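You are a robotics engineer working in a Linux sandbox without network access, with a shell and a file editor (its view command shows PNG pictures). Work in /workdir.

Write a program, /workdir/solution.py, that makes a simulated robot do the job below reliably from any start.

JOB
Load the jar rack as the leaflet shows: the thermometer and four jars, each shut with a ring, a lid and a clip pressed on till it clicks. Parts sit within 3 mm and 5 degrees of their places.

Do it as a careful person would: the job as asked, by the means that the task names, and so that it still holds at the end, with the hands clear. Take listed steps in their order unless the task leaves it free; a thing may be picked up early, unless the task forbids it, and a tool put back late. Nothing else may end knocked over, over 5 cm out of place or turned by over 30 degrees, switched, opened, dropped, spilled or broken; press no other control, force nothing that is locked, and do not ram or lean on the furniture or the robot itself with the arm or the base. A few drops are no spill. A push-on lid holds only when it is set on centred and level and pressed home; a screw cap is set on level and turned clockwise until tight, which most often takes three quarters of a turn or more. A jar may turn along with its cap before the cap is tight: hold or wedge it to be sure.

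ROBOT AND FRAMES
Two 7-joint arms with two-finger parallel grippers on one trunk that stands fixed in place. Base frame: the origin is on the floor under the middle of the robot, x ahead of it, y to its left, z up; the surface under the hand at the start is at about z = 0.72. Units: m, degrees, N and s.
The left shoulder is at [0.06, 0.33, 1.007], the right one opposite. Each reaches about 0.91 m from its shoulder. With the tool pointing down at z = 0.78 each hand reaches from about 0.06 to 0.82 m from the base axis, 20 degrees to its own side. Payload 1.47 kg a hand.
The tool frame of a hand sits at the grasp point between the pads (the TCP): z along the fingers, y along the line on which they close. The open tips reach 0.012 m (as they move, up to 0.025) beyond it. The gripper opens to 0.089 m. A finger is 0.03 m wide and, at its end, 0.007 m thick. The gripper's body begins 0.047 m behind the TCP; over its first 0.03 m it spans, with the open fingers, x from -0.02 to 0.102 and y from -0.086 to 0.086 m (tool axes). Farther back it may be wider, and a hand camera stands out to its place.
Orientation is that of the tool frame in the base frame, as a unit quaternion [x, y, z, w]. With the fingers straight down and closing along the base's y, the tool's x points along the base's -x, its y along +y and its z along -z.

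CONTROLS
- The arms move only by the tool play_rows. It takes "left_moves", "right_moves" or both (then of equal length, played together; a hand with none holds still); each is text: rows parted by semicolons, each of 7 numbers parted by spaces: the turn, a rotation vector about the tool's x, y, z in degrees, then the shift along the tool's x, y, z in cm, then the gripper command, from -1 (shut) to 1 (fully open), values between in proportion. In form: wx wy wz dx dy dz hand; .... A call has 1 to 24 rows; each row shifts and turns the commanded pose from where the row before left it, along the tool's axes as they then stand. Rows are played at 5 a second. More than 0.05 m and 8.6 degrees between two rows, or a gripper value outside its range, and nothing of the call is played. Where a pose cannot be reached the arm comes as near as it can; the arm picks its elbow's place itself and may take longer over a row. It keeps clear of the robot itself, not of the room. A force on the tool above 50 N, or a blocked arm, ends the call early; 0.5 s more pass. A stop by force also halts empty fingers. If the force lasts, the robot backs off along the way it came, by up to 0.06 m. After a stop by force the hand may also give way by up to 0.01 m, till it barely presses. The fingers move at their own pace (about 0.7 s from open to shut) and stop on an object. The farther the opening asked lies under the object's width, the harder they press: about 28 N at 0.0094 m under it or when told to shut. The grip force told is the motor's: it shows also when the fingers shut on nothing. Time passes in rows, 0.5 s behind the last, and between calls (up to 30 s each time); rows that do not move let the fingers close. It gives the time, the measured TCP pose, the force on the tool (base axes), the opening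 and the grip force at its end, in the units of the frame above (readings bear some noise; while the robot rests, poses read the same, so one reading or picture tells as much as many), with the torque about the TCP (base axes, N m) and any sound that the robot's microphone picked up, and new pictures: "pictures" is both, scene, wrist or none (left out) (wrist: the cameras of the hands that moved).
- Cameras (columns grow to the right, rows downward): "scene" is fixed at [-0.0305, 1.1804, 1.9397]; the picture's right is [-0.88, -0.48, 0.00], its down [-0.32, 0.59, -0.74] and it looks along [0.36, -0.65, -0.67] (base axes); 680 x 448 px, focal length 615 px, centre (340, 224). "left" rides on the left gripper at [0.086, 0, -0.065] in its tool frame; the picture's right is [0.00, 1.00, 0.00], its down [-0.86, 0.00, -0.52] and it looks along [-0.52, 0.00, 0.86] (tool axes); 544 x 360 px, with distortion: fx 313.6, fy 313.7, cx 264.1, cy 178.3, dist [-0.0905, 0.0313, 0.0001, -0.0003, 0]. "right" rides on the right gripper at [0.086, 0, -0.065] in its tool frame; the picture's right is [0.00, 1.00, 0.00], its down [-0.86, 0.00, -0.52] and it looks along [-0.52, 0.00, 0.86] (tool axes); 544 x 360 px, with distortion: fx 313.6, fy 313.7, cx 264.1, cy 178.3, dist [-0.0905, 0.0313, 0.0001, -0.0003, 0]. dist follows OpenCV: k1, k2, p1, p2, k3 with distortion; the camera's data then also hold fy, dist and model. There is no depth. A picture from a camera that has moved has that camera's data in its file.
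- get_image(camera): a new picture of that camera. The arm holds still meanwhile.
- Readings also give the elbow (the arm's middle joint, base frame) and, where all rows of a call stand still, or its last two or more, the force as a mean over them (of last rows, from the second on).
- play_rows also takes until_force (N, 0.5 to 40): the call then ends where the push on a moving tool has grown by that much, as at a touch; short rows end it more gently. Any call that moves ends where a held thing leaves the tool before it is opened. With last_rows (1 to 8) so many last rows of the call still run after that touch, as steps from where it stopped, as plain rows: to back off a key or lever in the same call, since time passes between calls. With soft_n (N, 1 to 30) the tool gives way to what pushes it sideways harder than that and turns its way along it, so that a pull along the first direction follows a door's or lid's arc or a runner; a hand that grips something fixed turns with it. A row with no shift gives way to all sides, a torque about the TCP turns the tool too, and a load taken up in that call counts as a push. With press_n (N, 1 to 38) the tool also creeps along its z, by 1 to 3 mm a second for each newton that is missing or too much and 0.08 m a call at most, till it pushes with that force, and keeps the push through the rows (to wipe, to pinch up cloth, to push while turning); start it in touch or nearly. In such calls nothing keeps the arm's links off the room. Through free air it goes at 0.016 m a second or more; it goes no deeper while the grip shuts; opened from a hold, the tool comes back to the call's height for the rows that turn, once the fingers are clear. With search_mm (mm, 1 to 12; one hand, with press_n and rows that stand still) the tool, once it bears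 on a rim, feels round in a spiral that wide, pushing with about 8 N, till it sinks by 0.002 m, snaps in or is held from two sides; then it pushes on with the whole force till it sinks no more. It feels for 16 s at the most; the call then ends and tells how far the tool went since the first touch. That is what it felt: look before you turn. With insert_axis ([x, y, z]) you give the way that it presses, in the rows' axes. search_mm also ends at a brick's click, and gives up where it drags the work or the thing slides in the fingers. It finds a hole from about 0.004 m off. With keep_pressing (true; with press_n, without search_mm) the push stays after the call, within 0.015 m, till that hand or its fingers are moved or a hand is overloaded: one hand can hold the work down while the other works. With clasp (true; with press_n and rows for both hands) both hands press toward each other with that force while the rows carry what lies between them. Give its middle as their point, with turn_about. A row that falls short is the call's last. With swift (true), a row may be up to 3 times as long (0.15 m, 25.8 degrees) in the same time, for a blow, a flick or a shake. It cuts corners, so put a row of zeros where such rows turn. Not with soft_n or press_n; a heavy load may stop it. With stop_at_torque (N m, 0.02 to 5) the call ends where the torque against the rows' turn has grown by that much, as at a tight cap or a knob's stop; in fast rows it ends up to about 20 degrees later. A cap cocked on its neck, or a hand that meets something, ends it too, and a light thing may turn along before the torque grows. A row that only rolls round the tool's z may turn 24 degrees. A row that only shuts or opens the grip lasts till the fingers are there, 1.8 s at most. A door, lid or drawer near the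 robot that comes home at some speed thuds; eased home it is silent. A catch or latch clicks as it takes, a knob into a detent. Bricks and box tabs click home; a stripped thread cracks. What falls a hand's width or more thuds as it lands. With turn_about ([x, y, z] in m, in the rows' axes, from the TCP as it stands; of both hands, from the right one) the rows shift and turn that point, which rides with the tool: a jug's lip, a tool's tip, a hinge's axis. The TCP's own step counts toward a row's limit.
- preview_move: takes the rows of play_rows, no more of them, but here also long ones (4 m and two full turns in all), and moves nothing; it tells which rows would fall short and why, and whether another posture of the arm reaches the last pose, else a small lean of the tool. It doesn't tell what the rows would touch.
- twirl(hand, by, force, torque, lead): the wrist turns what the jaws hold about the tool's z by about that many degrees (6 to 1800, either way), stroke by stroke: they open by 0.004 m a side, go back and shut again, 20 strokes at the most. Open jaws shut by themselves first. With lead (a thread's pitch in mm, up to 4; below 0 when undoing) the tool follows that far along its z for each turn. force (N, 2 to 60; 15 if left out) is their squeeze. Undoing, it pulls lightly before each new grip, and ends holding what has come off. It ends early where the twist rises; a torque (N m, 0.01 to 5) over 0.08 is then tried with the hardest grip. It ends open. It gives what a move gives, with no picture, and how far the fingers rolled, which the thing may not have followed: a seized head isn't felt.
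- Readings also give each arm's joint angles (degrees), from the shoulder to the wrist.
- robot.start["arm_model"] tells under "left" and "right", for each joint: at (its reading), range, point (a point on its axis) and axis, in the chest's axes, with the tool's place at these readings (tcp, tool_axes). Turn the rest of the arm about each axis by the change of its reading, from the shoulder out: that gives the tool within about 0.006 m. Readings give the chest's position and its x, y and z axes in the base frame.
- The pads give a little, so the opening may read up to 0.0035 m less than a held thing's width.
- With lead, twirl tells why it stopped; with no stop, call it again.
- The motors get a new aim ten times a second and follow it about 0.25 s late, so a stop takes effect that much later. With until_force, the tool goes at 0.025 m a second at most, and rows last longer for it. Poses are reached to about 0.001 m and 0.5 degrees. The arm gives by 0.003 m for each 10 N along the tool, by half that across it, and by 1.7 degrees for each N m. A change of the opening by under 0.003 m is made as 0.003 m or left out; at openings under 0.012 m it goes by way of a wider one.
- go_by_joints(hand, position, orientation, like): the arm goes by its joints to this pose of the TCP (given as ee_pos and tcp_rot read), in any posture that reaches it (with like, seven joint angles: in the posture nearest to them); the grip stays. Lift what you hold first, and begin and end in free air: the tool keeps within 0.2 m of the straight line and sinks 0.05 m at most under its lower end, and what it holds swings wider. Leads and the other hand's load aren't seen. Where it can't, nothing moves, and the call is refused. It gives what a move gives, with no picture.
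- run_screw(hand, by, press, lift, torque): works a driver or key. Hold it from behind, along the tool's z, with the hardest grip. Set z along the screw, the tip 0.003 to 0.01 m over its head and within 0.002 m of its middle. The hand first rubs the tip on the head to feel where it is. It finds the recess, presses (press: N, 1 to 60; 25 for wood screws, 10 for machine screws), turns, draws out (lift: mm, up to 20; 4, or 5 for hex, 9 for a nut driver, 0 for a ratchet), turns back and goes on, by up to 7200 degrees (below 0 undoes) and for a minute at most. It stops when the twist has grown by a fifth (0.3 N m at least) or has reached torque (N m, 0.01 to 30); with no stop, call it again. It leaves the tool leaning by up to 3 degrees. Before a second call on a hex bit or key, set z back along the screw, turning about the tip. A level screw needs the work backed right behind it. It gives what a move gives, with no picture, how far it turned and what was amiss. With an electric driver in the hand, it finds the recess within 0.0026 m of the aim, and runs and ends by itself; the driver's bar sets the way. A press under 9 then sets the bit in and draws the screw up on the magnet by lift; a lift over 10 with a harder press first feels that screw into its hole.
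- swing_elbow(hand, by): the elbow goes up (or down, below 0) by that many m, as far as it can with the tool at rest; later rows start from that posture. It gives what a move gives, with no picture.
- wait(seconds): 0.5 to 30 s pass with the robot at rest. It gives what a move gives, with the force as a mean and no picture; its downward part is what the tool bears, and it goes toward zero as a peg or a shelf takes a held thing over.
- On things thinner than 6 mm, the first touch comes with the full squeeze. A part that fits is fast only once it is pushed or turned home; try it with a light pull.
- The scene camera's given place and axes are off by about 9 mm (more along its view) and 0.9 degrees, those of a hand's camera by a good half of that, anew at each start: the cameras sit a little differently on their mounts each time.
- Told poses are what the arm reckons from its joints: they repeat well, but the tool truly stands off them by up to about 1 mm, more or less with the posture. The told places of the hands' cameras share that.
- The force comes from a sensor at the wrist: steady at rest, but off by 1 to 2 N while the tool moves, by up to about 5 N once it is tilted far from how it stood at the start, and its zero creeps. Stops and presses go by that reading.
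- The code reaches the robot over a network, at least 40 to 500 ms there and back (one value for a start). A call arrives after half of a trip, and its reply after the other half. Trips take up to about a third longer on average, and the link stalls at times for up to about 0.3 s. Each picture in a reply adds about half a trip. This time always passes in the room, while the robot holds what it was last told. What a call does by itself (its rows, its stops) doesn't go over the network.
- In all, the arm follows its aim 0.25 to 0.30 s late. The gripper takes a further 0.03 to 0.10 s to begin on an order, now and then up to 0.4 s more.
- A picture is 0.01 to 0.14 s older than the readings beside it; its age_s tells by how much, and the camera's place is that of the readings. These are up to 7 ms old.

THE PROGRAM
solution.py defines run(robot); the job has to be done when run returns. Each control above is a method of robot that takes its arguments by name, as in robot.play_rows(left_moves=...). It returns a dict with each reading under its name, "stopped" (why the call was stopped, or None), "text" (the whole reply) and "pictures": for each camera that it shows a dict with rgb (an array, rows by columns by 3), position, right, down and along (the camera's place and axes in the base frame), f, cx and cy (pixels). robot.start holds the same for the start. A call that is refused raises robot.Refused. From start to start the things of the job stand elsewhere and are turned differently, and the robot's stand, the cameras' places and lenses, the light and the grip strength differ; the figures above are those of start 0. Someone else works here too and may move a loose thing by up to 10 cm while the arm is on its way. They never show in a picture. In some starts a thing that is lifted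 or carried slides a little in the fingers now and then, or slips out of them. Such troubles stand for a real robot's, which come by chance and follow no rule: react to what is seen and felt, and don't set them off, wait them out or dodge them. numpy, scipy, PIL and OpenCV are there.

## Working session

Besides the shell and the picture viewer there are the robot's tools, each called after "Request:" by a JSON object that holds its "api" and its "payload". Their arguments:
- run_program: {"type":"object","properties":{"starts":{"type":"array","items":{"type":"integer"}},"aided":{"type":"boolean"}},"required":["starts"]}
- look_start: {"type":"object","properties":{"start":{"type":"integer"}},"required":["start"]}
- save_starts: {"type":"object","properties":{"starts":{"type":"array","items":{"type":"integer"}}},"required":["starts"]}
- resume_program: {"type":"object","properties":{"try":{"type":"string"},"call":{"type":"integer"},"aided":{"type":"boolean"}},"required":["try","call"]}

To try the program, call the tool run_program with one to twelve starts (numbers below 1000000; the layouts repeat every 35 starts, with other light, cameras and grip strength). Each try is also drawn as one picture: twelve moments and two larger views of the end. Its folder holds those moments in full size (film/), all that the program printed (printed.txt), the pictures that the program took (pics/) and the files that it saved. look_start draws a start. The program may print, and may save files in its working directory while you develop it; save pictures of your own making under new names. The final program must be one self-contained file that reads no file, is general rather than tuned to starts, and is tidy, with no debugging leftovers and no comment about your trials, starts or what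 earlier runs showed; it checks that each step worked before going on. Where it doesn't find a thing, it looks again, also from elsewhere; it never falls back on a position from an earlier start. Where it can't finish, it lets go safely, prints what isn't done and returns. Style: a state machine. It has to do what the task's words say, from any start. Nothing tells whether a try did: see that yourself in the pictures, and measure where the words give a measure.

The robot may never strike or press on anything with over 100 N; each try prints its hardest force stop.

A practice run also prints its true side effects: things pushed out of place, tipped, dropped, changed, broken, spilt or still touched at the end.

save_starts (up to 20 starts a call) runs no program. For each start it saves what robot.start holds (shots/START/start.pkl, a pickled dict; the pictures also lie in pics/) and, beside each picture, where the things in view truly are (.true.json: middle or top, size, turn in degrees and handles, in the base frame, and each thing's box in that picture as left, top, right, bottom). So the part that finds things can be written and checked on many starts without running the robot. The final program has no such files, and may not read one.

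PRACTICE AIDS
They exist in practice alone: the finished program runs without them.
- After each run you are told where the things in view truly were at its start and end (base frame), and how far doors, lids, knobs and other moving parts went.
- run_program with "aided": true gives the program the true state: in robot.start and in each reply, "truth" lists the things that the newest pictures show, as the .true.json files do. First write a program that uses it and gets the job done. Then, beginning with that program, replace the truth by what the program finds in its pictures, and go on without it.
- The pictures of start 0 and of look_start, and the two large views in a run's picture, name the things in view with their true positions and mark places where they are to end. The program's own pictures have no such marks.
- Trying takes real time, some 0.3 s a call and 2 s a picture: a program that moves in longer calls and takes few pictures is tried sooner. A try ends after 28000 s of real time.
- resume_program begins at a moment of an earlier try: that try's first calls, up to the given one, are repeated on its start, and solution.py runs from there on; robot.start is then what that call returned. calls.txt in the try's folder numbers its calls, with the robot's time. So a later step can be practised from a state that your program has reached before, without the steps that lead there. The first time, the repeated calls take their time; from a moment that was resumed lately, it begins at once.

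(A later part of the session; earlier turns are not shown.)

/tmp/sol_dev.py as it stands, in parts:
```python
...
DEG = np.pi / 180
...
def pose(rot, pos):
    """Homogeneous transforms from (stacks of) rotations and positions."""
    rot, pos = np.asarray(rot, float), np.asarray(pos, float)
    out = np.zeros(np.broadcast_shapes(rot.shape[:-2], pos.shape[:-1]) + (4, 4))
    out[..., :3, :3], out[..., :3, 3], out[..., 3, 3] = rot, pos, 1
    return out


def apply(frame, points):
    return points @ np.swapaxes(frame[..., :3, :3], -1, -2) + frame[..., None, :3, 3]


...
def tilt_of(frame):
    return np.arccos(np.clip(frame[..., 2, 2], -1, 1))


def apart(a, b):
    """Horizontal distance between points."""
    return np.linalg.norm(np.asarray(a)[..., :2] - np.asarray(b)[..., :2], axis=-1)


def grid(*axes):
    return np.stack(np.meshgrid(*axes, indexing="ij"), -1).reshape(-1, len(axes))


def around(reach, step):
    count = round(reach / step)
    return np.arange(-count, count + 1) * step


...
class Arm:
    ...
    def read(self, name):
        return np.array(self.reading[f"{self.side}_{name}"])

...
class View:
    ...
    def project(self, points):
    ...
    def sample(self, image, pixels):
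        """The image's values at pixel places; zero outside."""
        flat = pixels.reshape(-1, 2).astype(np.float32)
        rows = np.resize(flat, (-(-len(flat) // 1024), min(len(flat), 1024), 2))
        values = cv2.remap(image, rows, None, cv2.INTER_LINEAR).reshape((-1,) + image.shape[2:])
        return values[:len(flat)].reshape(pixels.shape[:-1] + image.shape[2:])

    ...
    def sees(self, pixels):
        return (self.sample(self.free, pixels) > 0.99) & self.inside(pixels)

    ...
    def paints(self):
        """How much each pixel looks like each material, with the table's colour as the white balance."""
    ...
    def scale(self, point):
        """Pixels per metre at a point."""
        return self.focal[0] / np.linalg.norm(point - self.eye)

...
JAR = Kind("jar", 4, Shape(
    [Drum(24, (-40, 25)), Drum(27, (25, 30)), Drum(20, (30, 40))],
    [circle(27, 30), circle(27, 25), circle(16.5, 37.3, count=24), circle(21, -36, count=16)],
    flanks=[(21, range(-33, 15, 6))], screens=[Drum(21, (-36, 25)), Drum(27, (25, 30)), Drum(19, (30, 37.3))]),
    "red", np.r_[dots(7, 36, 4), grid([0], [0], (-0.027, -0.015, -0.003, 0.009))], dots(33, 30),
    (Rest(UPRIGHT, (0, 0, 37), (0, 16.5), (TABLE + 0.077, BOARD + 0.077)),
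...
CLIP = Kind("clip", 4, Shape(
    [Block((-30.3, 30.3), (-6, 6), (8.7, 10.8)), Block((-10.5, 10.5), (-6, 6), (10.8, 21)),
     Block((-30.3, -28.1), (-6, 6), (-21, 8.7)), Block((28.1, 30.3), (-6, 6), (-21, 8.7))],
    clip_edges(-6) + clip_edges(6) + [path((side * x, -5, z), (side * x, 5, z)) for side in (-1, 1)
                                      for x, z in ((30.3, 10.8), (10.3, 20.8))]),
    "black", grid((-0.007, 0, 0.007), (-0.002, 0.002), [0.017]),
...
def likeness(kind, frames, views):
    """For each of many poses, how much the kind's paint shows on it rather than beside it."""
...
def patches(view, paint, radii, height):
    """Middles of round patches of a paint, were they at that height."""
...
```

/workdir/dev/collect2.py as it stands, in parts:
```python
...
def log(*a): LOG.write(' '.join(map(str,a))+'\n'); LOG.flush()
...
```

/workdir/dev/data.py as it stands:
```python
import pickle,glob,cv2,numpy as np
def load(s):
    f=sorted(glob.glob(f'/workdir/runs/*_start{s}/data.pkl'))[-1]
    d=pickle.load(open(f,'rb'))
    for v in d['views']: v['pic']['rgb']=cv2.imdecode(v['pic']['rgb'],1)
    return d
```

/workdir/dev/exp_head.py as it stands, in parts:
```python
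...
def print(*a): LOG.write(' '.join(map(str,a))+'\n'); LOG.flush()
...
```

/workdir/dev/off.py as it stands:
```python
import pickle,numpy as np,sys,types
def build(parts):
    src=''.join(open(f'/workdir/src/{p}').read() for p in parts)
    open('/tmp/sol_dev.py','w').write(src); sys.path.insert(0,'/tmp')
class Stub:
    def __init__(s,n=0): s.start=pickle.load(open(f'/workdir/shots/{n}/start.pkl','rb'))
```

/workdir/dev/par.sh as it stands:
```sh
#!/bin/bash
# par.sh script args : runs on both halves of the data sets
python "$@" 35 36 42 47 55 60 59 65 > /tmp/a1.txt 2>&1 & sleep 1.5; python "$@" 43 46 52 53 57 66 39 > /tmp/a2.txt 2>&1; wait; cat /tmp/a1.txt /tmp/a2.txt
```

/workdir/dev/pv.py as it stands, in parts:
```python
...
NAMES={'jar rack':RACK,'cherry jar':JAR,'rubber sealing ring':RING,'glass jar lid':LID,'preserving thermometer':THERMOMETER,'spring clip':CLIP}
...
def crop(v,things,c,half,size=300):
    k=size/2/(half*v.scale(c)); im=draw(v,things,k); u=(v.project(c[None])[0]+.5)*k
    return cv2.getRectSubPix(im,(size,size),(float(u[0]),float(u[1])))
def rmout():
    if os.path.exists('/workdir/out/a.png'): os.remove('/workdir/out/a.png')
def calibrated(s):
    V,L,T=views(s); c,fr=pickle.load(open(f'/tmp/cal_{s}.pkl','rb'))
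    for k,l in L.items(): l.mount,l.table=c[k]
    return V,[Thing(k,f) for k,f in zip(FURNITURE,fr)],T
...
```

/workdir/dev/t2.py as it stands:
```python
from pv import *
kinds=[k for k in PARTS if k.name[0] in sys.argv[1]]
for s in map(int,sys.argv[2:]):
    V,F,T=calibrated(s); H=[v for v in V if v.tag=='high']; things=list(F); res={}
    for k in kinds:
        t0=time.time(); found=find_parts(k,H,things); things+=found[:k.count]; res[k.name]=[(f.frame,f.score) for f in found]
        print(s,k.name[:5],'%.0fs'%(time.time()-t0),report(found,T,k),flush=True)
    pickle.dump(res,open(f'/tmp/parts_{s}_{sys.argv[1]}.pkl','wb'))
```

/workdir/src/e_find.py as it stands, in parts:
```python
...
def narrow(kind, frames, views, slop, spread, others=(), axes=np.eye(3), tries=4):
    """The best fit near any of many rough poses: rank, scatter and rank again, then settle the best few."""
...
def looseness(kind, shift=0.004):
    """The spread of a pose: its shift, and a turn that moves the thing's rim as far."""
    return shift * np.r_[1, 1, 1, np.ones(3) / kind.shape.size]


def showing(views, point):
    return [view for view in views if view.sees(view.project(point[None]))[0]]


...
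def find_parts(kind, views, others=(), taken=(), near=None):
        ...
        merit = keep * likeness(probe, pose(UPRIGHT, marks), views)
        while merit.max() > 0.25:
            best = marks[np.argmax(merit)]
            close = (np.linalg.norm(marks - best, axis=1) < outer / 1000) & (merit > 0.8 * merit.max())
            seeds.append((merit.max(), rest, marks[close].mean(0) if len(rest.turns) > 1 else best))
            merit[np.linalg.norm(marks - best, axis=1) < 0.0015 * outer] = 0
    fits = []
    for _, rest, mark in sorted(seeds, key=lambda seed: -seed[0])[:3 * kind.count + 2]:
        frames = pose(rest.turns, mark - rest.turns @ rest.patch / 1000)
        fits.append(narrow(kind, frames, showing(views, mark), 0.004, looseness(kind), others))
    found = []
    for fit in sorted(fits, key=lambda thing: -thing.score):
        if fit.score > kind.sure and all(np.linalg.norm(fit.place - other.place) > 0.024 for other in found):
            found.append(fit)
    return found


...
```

```bash
cd /workdir; python - <<'E'
p='src/e_find.py'; s=open(p).read()
s=s.replace('''        frames = pose(rest.turns, mark - rest.turns @ rest.patch / 1000)
        fits.append(narrow(kind, frames, showing(views, mark), 0.004, looseness(kind), others))
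''','''        if showing(views, mark):
            frames = pose(rest.turns, mark - rest.turns @ rest.patch / 1000)
            fits.append(narrow(kind, frames, showing(views, mark), 0.004, looseness(kind), others))
''')
open(p,'w').write(s)
E
cd dev; ./par.sh t2.py jtrlc | sort -k2,2 -s
```

```text
35 clip 2s 0.58/0.6/-1 0.56@511,-409,730,t76 0.54/1.7/-3 0.27@599,-45,734,t80 0.27@771,-223,734,t95 0.27@1066,-356,743,t139 0.26@1030,-339,745,t1
36 clip 2s 0.55@574,-350,740,t91 0.52@651,-207,735,t90 0.36@563,111,733,t93 0.32@1007,-241,737,t76 0.30@638,17,735,t93 0.30@648,101,734,t93 0.29@550,27,734,t89 0.26@845,151,817,t11 MISS[0.489, -0.27, 0.733] t90 MISS[0.6, -0.295, 0.753] t0
42 clip 4s 0.61/1.0/0 0.53@606,295,753,t6 0.47@651,295,754,t7 0.34@708,-101,734,t89 0.32@799,-97,732,t90 0.31@795,-11,732,t84 0.26@703,-14,734,t84 MISS[0.819, 0.28, 0.732] t73
47 clip 3s 0.47@516,-423,734,t111 0.28@567,42,735,t91 0.26@578,-46,734,t90 MISS[0.485, -0.319, 0.733] t110 MISS[0.598, -0.345, 0.753] t0
55 clip 3s 0.55@720,-327,735,t88 0.51/3.1/-5 0.47/3.9/4 0.42@740,-236,735,t85 0.38@494,14,735,t94 0.27@504,103,734,t85
60 clip 4s 0.47@745,-181,735,t88 0.33@579,192,734,t89 0.30@595,108,734,t86 0.29@756,-103,734,t93 0.28@677,126,736,t98 0.27@852,252,817,t7 0.25@663,207,736,t93 MISS[0.507, -0.172, 0.735] t90 MISS[0.696, -0.253, 0.733] t108
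59 clip 4s 0.54@557,323,740,t104 0.54@657,211,734,t90 0.52/2.4/0 0.43/7.3/26 0.33@745,-106,731,t91 0.31@736,-18,733,t94 0.27@658,-110,734,t93 0.27@650,-24,733,t94
65 clip 3s 0.58/0.8/6 0.53@626,359,733,t87 0.52/3.1/-2 0.34@720,-113,731,t89 0.32@713,-27,730,t89 0.31@627,-32,731,t93 0.31@632,-119,731,t91 0.26@445,-163,810,t9
43 clip 3s 0.67/1.6/-1 0.57@575,-346,738,t94 0.27@591,36,736,t73 MISS[0.764, -0.158, 0.741] t145
46 clip 3s 0.54/1.3/2 0.54/2.6/-2 0.35@555,170,733,t93 0.33@576,-293,737,t85 0.30@644,173,733,t91 0.27@554,86,732,t81 0.27@643,87,732,t81
52 clip 3s 0.46/2.0/2 0.46@697,-245,749,t1 0.45/1.2/3 0.42@789,-185,735,t95 0.26@685,-264,725,t88
53 clip 3s 0.60/5.0/16 0.59@754,-372,732,t87 0.57@739,-277,736,t87 0.56/4.2/-7 0.25@570,41,736,t70
57 clip 2s 0.53/5.9/3 0.50@718,-233,732,t88 0.50@767,-313,730,t93 0.41/2.7/4 0.30@495,0,723,t96
66 clip 3s 0.49@756,-268,735,t92 0.48/3.7/1 0.46@745,-192,735,t88 0.43/3.1/0 0.33@1004,-211,750,t11 0.30@543,111,734,t73 0.28@530,28,738,t91 0.28@959,-190,807,t18 0.27@611,11,736,t76
39 clip 4s 0.60@757,-258,733,t106 0.57/2.6/-4 0.52/2.5/6 0.31@601,3,734,t83 0.28@606,-80,734,t75
35 jar 2s 0.77/0.8/1 0.75/1.6/3 0.74/1.1/2 0.70/1.3/2
36 jar 2s 0.76/1.5/2 0.76/1.8/4 0.70/2.6/3 0.33/1.4/-3
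42 jar 2s 0.76/1.4/3 0.73/0.9/3 0.67/0.8/2 0.64/2.5/3
47 jar 2s 0.66/1.2/3 0.58/1.9/3 0.58/2.3/3 MISS[0.815, 0.255, 0.746] t87
55 jar 2s 0.67/2.9/3 0.65/2.2/3 0.62/2.0/4 0.55/3.6/4
60 jar 2s 0.69/2.9/3 0.53/1.6/0 0.53/1.5/0 0.35/1.5/-2
59 jar 2s 0.73/1.6/4 0.70/2.5/3 0.63/1.2/1 0.63/2.6/3
65 jar 2s 0.79/1.9/2 0.76/1.7/2 0.73/1.1/3 0.67/1.9/3
43 jar 2s 0.63/1.8/3 0.60/1.3/4 0.56/2.1/4 MISS[0.812, 0.319, 0.745] t87
46 jar 2s 0.71/2.9/3 0.69/2.2/1 0.56/1.9/3 0.35/2.6/-1
52 jar 2s 0.66/1.7/3 0.65/2.2/3 0.63/2.0/4 MISS[0.869, 0.402, 0.745] t87
53 jar 2s 0.72/1.7/3 0.70/1.4/3 0.67/1.3/2 MISS[0.813, 0.353, 0.746] t87
57 jar 2s 0.80/1.3/3 0.75/1.1/2 0.64/2.1/3 MISS[0.825, 0.226, 0.745] t87
66 jar 2s 0.79/1.5/3 0.71/1.8/3 0.71/1.5/4 MISS[0.813, 0.458, 0.745] t87
39 jar 2s 0.81/2.1/4 0.75/1.5/3 0.70/1.9/3 0.67/0.6/2
35 lid 1s 0.60/0.7/4 0.60/1.3/1 0.54/0.6/1 0.52/0.7/1
36 lid 2s 0.54/1.6/3 0.53/2.1/-3 0.51/1.4/1 0.42/2.4/4
42 lid 2s 0.65/0.6/-3 0.60/1.8/1 0.59/1.1/1 0.57/1.7/1
47 lid 2s 0.59/1.1/4 0.54/1.1/5 0.51/0.5/0 0.50/0.9/2
55 lid 1s 0.68/3.3/-2 0.53/2.2/0 0.41/2.1/5 0.40/1.4/2
60 lid 2s 0.60/0.4/1 0.59/0.2/0 0.59/0.5/1 0.55/0.3/0
59 lid 2s 0.55/1.9/1 0.53/1.9/0 0.51/2.7/-1 0.49/2.2/5
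65 lid 2s 0.61/1.0/-1 0.56/2.7/3 0.56/3.2/0 0.41/3.6/4 0.35@558,-424,796,t10
43 lid 2s 0.56/1.1/3 0.55/1.0/2 0.52/0.7/6 0.51/0.9/4
46 lid 2s 0.57/2.0/1 0.56/1.9/0 0.56/2.1/1 0.43/1.3/-1
52 lid 2s 0.53/1.6/0 0.51/1.4/1 0.49/0.7/-1 0.31/0.9/1
53 lid 2s 0.62/1.2/0 0.57/1.0/1 0.54/0.4/1 0.52/0.3/0 0.31@706,278,800,t19
57 lid 2s 0.60/5.0/-14 0.53/4.4/0 0.51/3.3/2 0.47/2.8/2
66 lid 2s 0.60/1.2/3 0.58/1.1/5 0.53/1.4/3 0.52/1.2/5
39 lid 1s 0.68/0.9/3 0.65/2.8/6 0.58/1.2/4 0.52/0.9/1
35 ring 1s 0.89/0.6/1 0.89/0.8/0 0.85/0.7/1 0.83/0.8/1
36 ring 1s 0.87/0.6/1 0.87/0.7/1 0.87/0.7/0 0.76/1.3/3
42 ring 1s 0.82/1.6/2 0.81/1.0/1 0.77/0.9/1 0.77/1.2/2
47 ring 1s 0.82/1.4/1 0.81/1.3/2 0.77/1.1/1 0.76/1.2/0
55 ring 1s 0.85/1.7/2 0.83/1.8/2 0.81/1.4/2 0.72/1.2/2
60 ring 1s 0.88/1.0/1 0.87/1.1/0 0.86/1.1/1 0.78/4.4/3 0.66@533,500,795,t11
59 ring 1s 0.82/1.9/1 0.74/1.9/2 0.73/1.6/2 0.69/1.3/3
65 ring 1s 0.84/0.9/2 0.78/1.3/2 0.76/1.1/4 0.74/1.3/0
43 ring 1s 0.85/2.0/1 0.85/1.7/1 0.80/0.8/0 0.79/1.3/1
46 ring 1s 0.83/1.2/0 0.81/1.2/2 0.80/1.7/1 0.75/1.1/2
52 ring 1s 0.85/0.9/1 0.84/0.7/1 0.82/0.8/1 0.78/0.3/1 0.48@581,455,801,t18
53 ring 1s 0.87/1.1/1 0.86/1.2/1 0.84/1.2/1 0.83/1.2/0
57 ring 1s 0.88/1.1/0 0.80/0.6/2 0.75/0.6/0 0.69/0.8/1
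66 ring 1s 0.86/0.5/1 0.85/0.5/3 0.85/0.6/3 0.76/1.2/2
39 ring 2s 0.89/1.8/0 0.83/1.5/0 0.83/1.5/1 0.77/1.7/2
35 therm 1s 0.62/0.2/0
36 therm 1s 0.64/1.2/1
42 therm 1s 0.54/1.9/2
47 therm 1s 0.57/1.2/1
55 therm 1s 0.53/2.7/2
60 therm 1s 0.68/1.1/0 0.50@671,-174,735,t90 0.34@494,-651,730,t89
59 therm 1s 0.54/1.1/1 0.31@634,312,740,t87
65 therm 1s 0.64/1.2/0
43 therm 1s 0.55/1.3/1
46 therm 1s 0.69/1.2/1
52 therm 1s 0.65/0.4/1 0.38@848,382,792,t4
53 therm 1s 0.62/1.0/1 0.39@472,-657,736,t90
57 therm 1s 0.58/1.1/0
66 therm 1s 0.59/1.4/1
39 therm 1s 0.64/1.1/0
```

```bash
cd /workdir/dev; cat > t3.py <<'E'
from pv import *
rmout(); ims=[]
for s in (36,47,60,43,46,52,53,57,66):
    V,F,T=calibrated(s); H=[v for v in V if v.tag=='high']
    t=[t for t in T if NAMES[t['name']] is JAR and t['tilt']>45][0]; c=np.array(t['centre']); r=JAR.rests[1]
    S=showing(H,c); f=narrow(JAR,pose(r.turns,c),S,.004,looseness(JAR),F)
    print(s,len(S),'%.2f'%f.score,'like %.2f'%likeness(JAR,f.frame[None],S)[0],(f.place-c)*1000,f.frame[:3,2]*100,t['yaw'],[np.round(1000*np.min(apart(np.r_[patches(v,'red',r.radii,.75),[[9,9,9]]],c))) for v in S])
    for v in S[:2]:
        ims.append(crop(v,[f],c,.065,200))
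        u=v.project(c[None])[0]; k=100/(.065*v.scale(c)); p=cv2.resize(v.paints['red'],None,fx=k,fy=k); ims.append(cv2.cvtColor(cv2.getRectSubPix(p,(200,200),(u[0]*k,u[1]*k)),8))
while len(ims)%8: ims.append(ims[0]*0)
cv2.imwrite('/workdir/out/a.png',np.vstack([np.hstack(ims[i:i+8]) for i in range(0,len(ims),8)]))
E
python t3.py
```

```text
36 4 0.33 like 0.45 [ 0.2 -0.7 -1.9] [99.3 -5.8 10.8] -76.0 [np.float64(18.0), np.float64(13.0), np.float64(6.0), np.float64(12.0)]
47 4 0.18 like 0.26 [ 1.2 -0.9 -3.9] [99.2 -7.6 10.3] -99.0 [np.float64(12.0), np.float64(6.0), np.float64(13.0), np.float64(12.0)]
60 3 0.37 like 0.49 [ 0.6 -1.4  0.2] [99.5  5.6  7.9] 88.0 [np.float64(12.0), np.float64(2.0), np.float64(2.0)]
43 4 0.30 like 0.45 [-0.3 -0.3  1.1] [99.2 -9.5  8.3] -79.0 [np.float64(16.0), np.float64(11.0), np.float64(6.0), np.float64(7.0)]
46 3 0.33 like 0.43 [ 1.7  0.4 -1.7] [99.4  7.4  8. ] 112.0 [np.float64(10.0), np.float64(7.0), np.float64(12.0)]
52 3 0.28 like 0.59 [-3.4  0.  -8.7] [99.5 10.1  0.7] 113.0 [np.float64(10.0), np.float64(4.0), np.float64(5.0)]
53 3 0.29 like 0.46 [-0.2 -0.4 -0.1] [99.5 -4.8  8.6] 88.0 [np.float64(9.0), np.float64(2.0), np.float64(6.0)]
57 5 0.22 like 0.28 [ 0.3  0.7 -1.4] [99.4 -6.6  9.2] -109.0 [np.float64(11.0), np.float64(6.0), np.float64(5.0), np.float64(17.0), np.float64(10.0)]
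66 3 0.26 like 0.34 [ 0.4  0.6 -0.7] [99.2  3.4 11.8] -88.0 [np.float64(4.0), np.float64(4.0), np.float64(7.0)]
```

View /workdir/out/a.png

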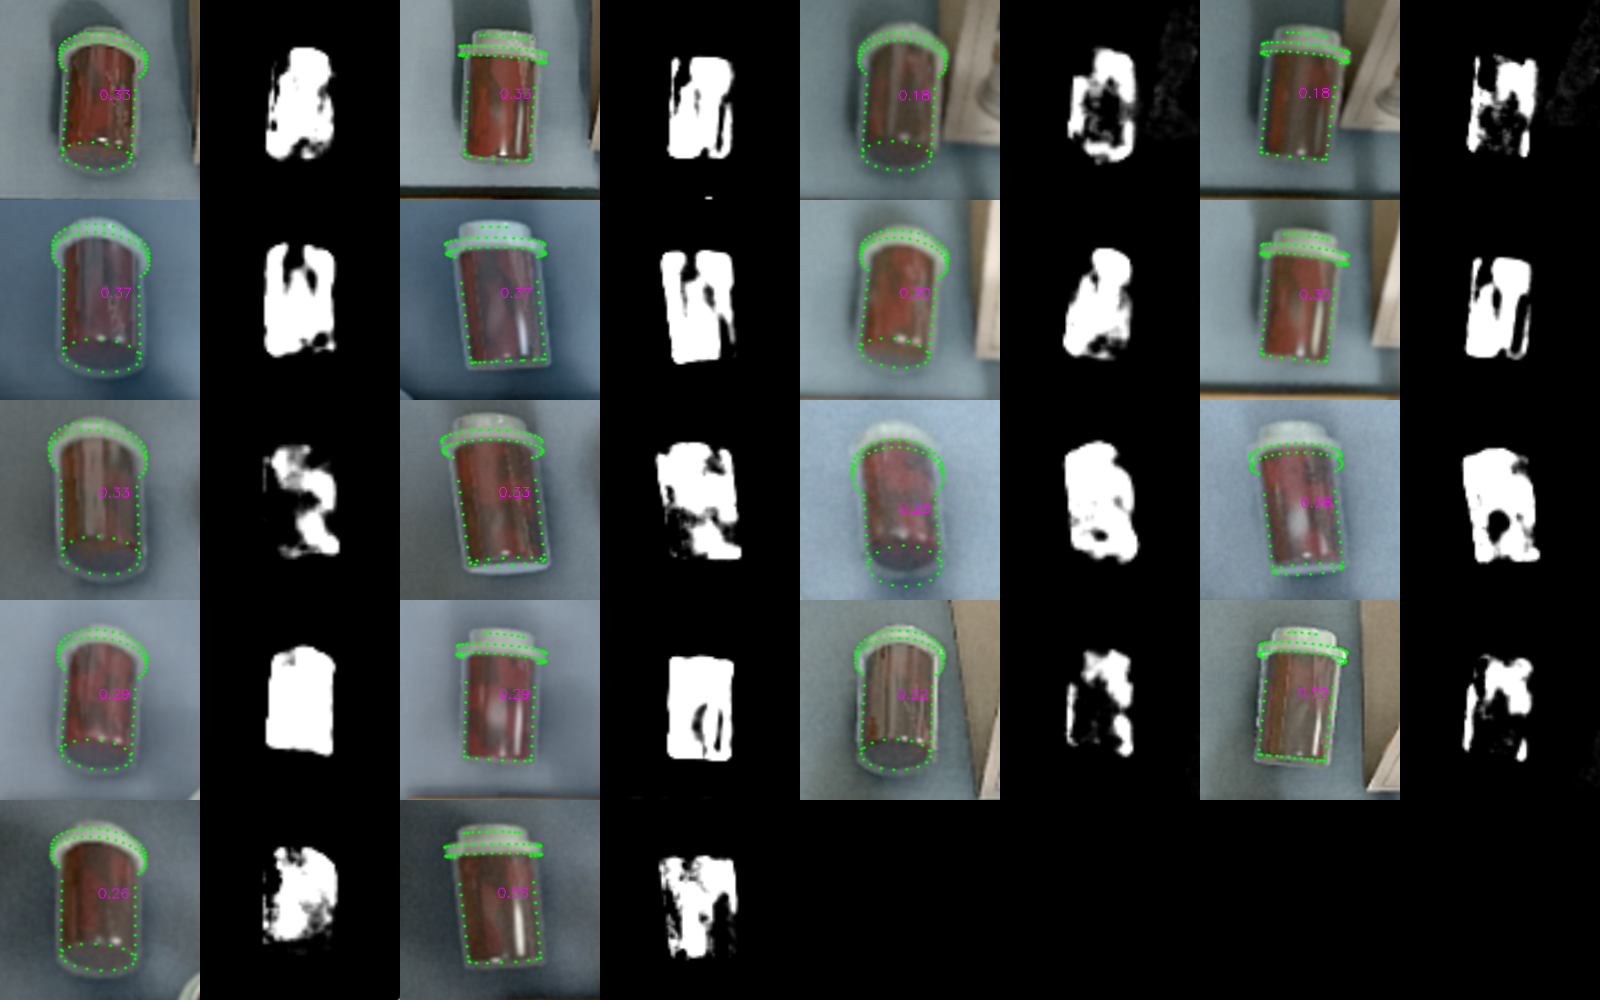

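```bash
cd /workdir/dev; cat > t4.py <<'E'
from pv import *
np.set_printoptions(precision=2)
for s in (36,47,60,43,46,52,53,57,66):
    V,F,T=calibrated(s); H=[v for v in V if v.tag=='high']
    t=[t for t in T if NAMES[t['name']] is JAR and t['tilt']>45][0]; c=np.array(t['centre'])
    def stat(P):
        A=[]
        for v in showing(H,P.mean(0)):
            u=v.project(P); br=np.log((v.smooth.max(-1)+4)/(np.median(v.smooth.max(-1))+4)); A.append(np.c_[v.sample(v.chroma,u)-v.lens.table,v.sample(br,u)][v.sees(u)])
        A=np.concatenate(A); A=np.c_[A[:,0],A[:,0]+A[:,1],A[:,2]]; return np.percentile(A,[10,50,90],axis=0).T.ravel()
    print(s,'jar',stat(c+grid(around(.022,.002)-.006,around(.012,.002),[0])),'wood',stat(apply(F[2].frame,grid(around(.1,.004),around(.02,.004)-.03,[.009]))))
E
python t4.py
```

```text
36 jar [ 0.31  0.58  0.89  0.1   0.3   0.57 -0.69 -0.43 -0.25] wood [ 0.38  0.42  0.48 -0.46 -0.14 -0.04 -0.28  0.16  0.37]
47 jar [ 0.29  0.37  0.64  0.03  0.09  0.31 -0.82 -0.64 -0.45] wood [ 0.05  0.42  0.5  -0.53 -0.14 -0.08 -0.33  0.05  0.22]
60 jar [ 0.23  0.39  0.52  0.18  0.33  0.49 -0.85 -0.58 -0.41] wood [ 0.06  0.42  0.46 -0.12 -0.06 -0.02 -0.05  0.1   0.21]
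43 jar [ 0.26  0.51  0.79  0.05  0.21  0.46 -0.61 -0.39 -0.2 ] wood [ 0.27  0.38  0.45 -0.29 -0.09 -0.03 -0.17  0.17  0.31]
46 jar [ 0.29  0.42  0.6   0.04  0.19  0.39 -0.78 -0.54 -0.33] wood [ 0.28  0.38  0.41 -0.13 -0.08 -0.04  0.08  0.24  0.38]
52 jar [ 0.26  0.41  0.58  0.18  0.3   0.51 -0.65 -0.38 -0.17] wood [ 0.37  0.4   0.45 -0.16 -0.07 -0.02 -0.25  0.05  0.23]
53 jar [ 0.25  0.44  0.63  0.16  0.34  0.52 -0.58 -0.3  -0.05] wood [ 0.39  0.44  0.5  -0.34 -0.12 -0.05 -0.37 -0.12  0.09]
57 jar [ 0.21  0.27  0.44  0.03  0.09  0.26 -0.53 -0.36 -0.12] wood [ 0.26  0.46  0.51 -0.58 -0.31 -0.1  -0.7  -0.3   0.04]
66 jar [ 0.2   0.43  0.69  0.05  0.2   0.43 -0.72 -0.52 -0.13] wood [ 0.06  0.44  0.53 -0.63 -0.22 -0.09 -0.53 -0.29  0.21]
```

```bash
cd /workdir/dev; cat > t5.py <<'E'
from pv import *
rmout(); ims=[]
for s,i in ((36,0),(36,1),(42,1),(47,0),(47,1),(60,0),(60,1),(43,1)):
    V,F,T=calibrated(s); H=[v for v in V if v.tag=='high']
    cl=[t for t in T if NAMES[t['name']] is CLIP]; 
    if s==42: i=[k for k in (0,1) if cl[k]['tilt']==73][0]
    t=cl[i]; c=np.array(t['centre']); S=showing(H,c)
    f=max((narrow(CLIP,pose(r.turns,c),S,.004,looseness(CLIP),F) for r in CLIP.rests),key=lambda f:f.score)
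    print(s,len(S),'%.2f'%f.score,'like %.2f'%likeness(CLIP,f.frame[None],S)[0],(f.place-c)*1000,round(tilt_of(f.frame)/DEG),t['tilt'],[int(1000*np.min(apart(np.r_[patches(v,'black',(0,9),.737),[[9,9,9]]],apply(f.frame,np.array([[0,0,.016]])))))for v in S])
    for v in (S+S)[:2]:
        ims.append(crop(v,[f],c,.05,200))
        u=v.project(c[None])[0]; k=100/(.05*v.scale(c)); p=cv2.resize(v.paints['black'],None,fx=k,fy=k); ims.append(cv2.cvtColor(cv2.getRectSubPix(p,(200,200),(u[0]*k,u[1]*k)),8))
while len(ims)%8: ims.append(ims[0]*0)
cv2.imwrite('/workdir/out/a.png',np.vstack([np.hstack(ims[i:i+8]) for i in range(0,len(ims),8)]))
E
python t5.py
```

```text
36 4 0.50 like 0.62 [ 0.2  0.6 -0.6] 87 90 [4, 6, 4, 3]
36 3 0.51 like 0.73 [-0.2  1.2  1.9] 2 0 [15, 5, 12]
42 4 0.50 like 0.56 [ 0.2 -0.3 -1.3] 74 73 [11, 6, 4, 152]
47 3 0.30 like 0.41 [-1.8  0.3 -0.5] 114 110 [21, 4, 12]
47 2 0.32 like 0.62 [-1.1 -0.2  0.5] 2 0 [5, 11]
60 4 0.41 like 0.51 [ 0.1  1.8 -2.1] 83 90 [11, 1, 24, 5]
60 4 0.28 like 0.37 [0.6 1.4 0.1] 104 108 [24, 98, 1, 9]
43 6 0.32 like 0.31 [ 0.   0.6 -0.5] 143 145 [191, 193, 136, 10, 8, 145]
```

View /workdir/out/a.png

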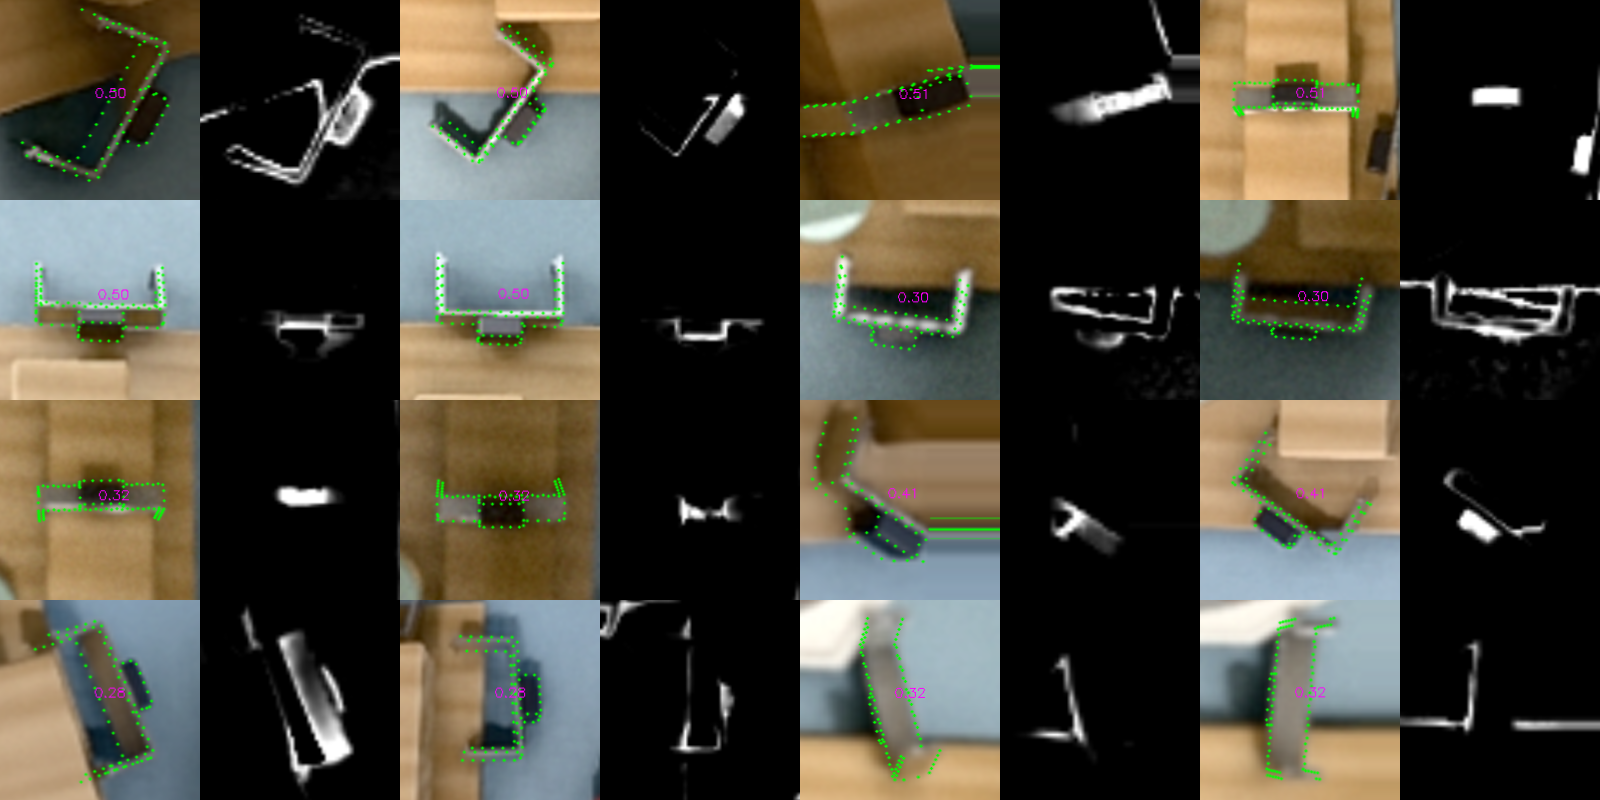

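```bash
cd /workdir/dev; python - <<'E'
import json,glob,collections
rows=[]
for s in range(35):
    seen={}
    for f in glob.glob(f'/workdir/shots/{s}/pics/*.true.json'):
        d=json.load(open(f)); d=d if isinstance(d,list) else d.get('things',d)
        for t in d:
            c=t.get('centre') or t.get('middle')
            if t['name'] in('spring clip','glass jar lid','rubber sealing ring','preserving thermometer'): seen[(t['name'],tuple(c))]=(t['tilt'],round(c[2]*1000),round(t['foot_top_z'][0]*1000))
    rows+=[(k[0][-4:],)+v for k,v in seen.items()]
for n in ('clip',' lid','ring','eter'): print(n,sorted(collections.Counter(r[1:3] for r in rows if r[0]==n).items()))
E
```

```text
clip [((0, 750), 1), ((0, 753), 9), ((12, 753), 1), ((72, 732), 1), ((73, 732), 1), ((88, 732), 1), ((90, 726), 10), ((90, 731), 3), ((90, 732), 1), ((90, 733), 1), ((90, 735), 25), ((93, 734), 1), ((94, 733), 1), ((96, 732), 1), ((100, 730), 1), ((105, 733), 1), ((105, 734), 1), ((107, 733), 1), ((108, 733), 1), ((109, 733), 1), ((110, 733), 2), ((111, 735), 1), ((113, 734), 1), ((119, 737), 1), ((124, 737), 1), ((145, 741), 1)]
 lid [((0, 728), 4), ((0, 737), 115), ((11, 733), 3), ((12, 733), 3), ((13, 734), 2), ((14, 734), 2), ((15, 735), 3), ((16, 735), 3), ((17, 735), 1), ((17, 736), 2), ((19, 736), 2)]
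ring [((0, 740), 140)]
eter [((0, 798), 35)]
```

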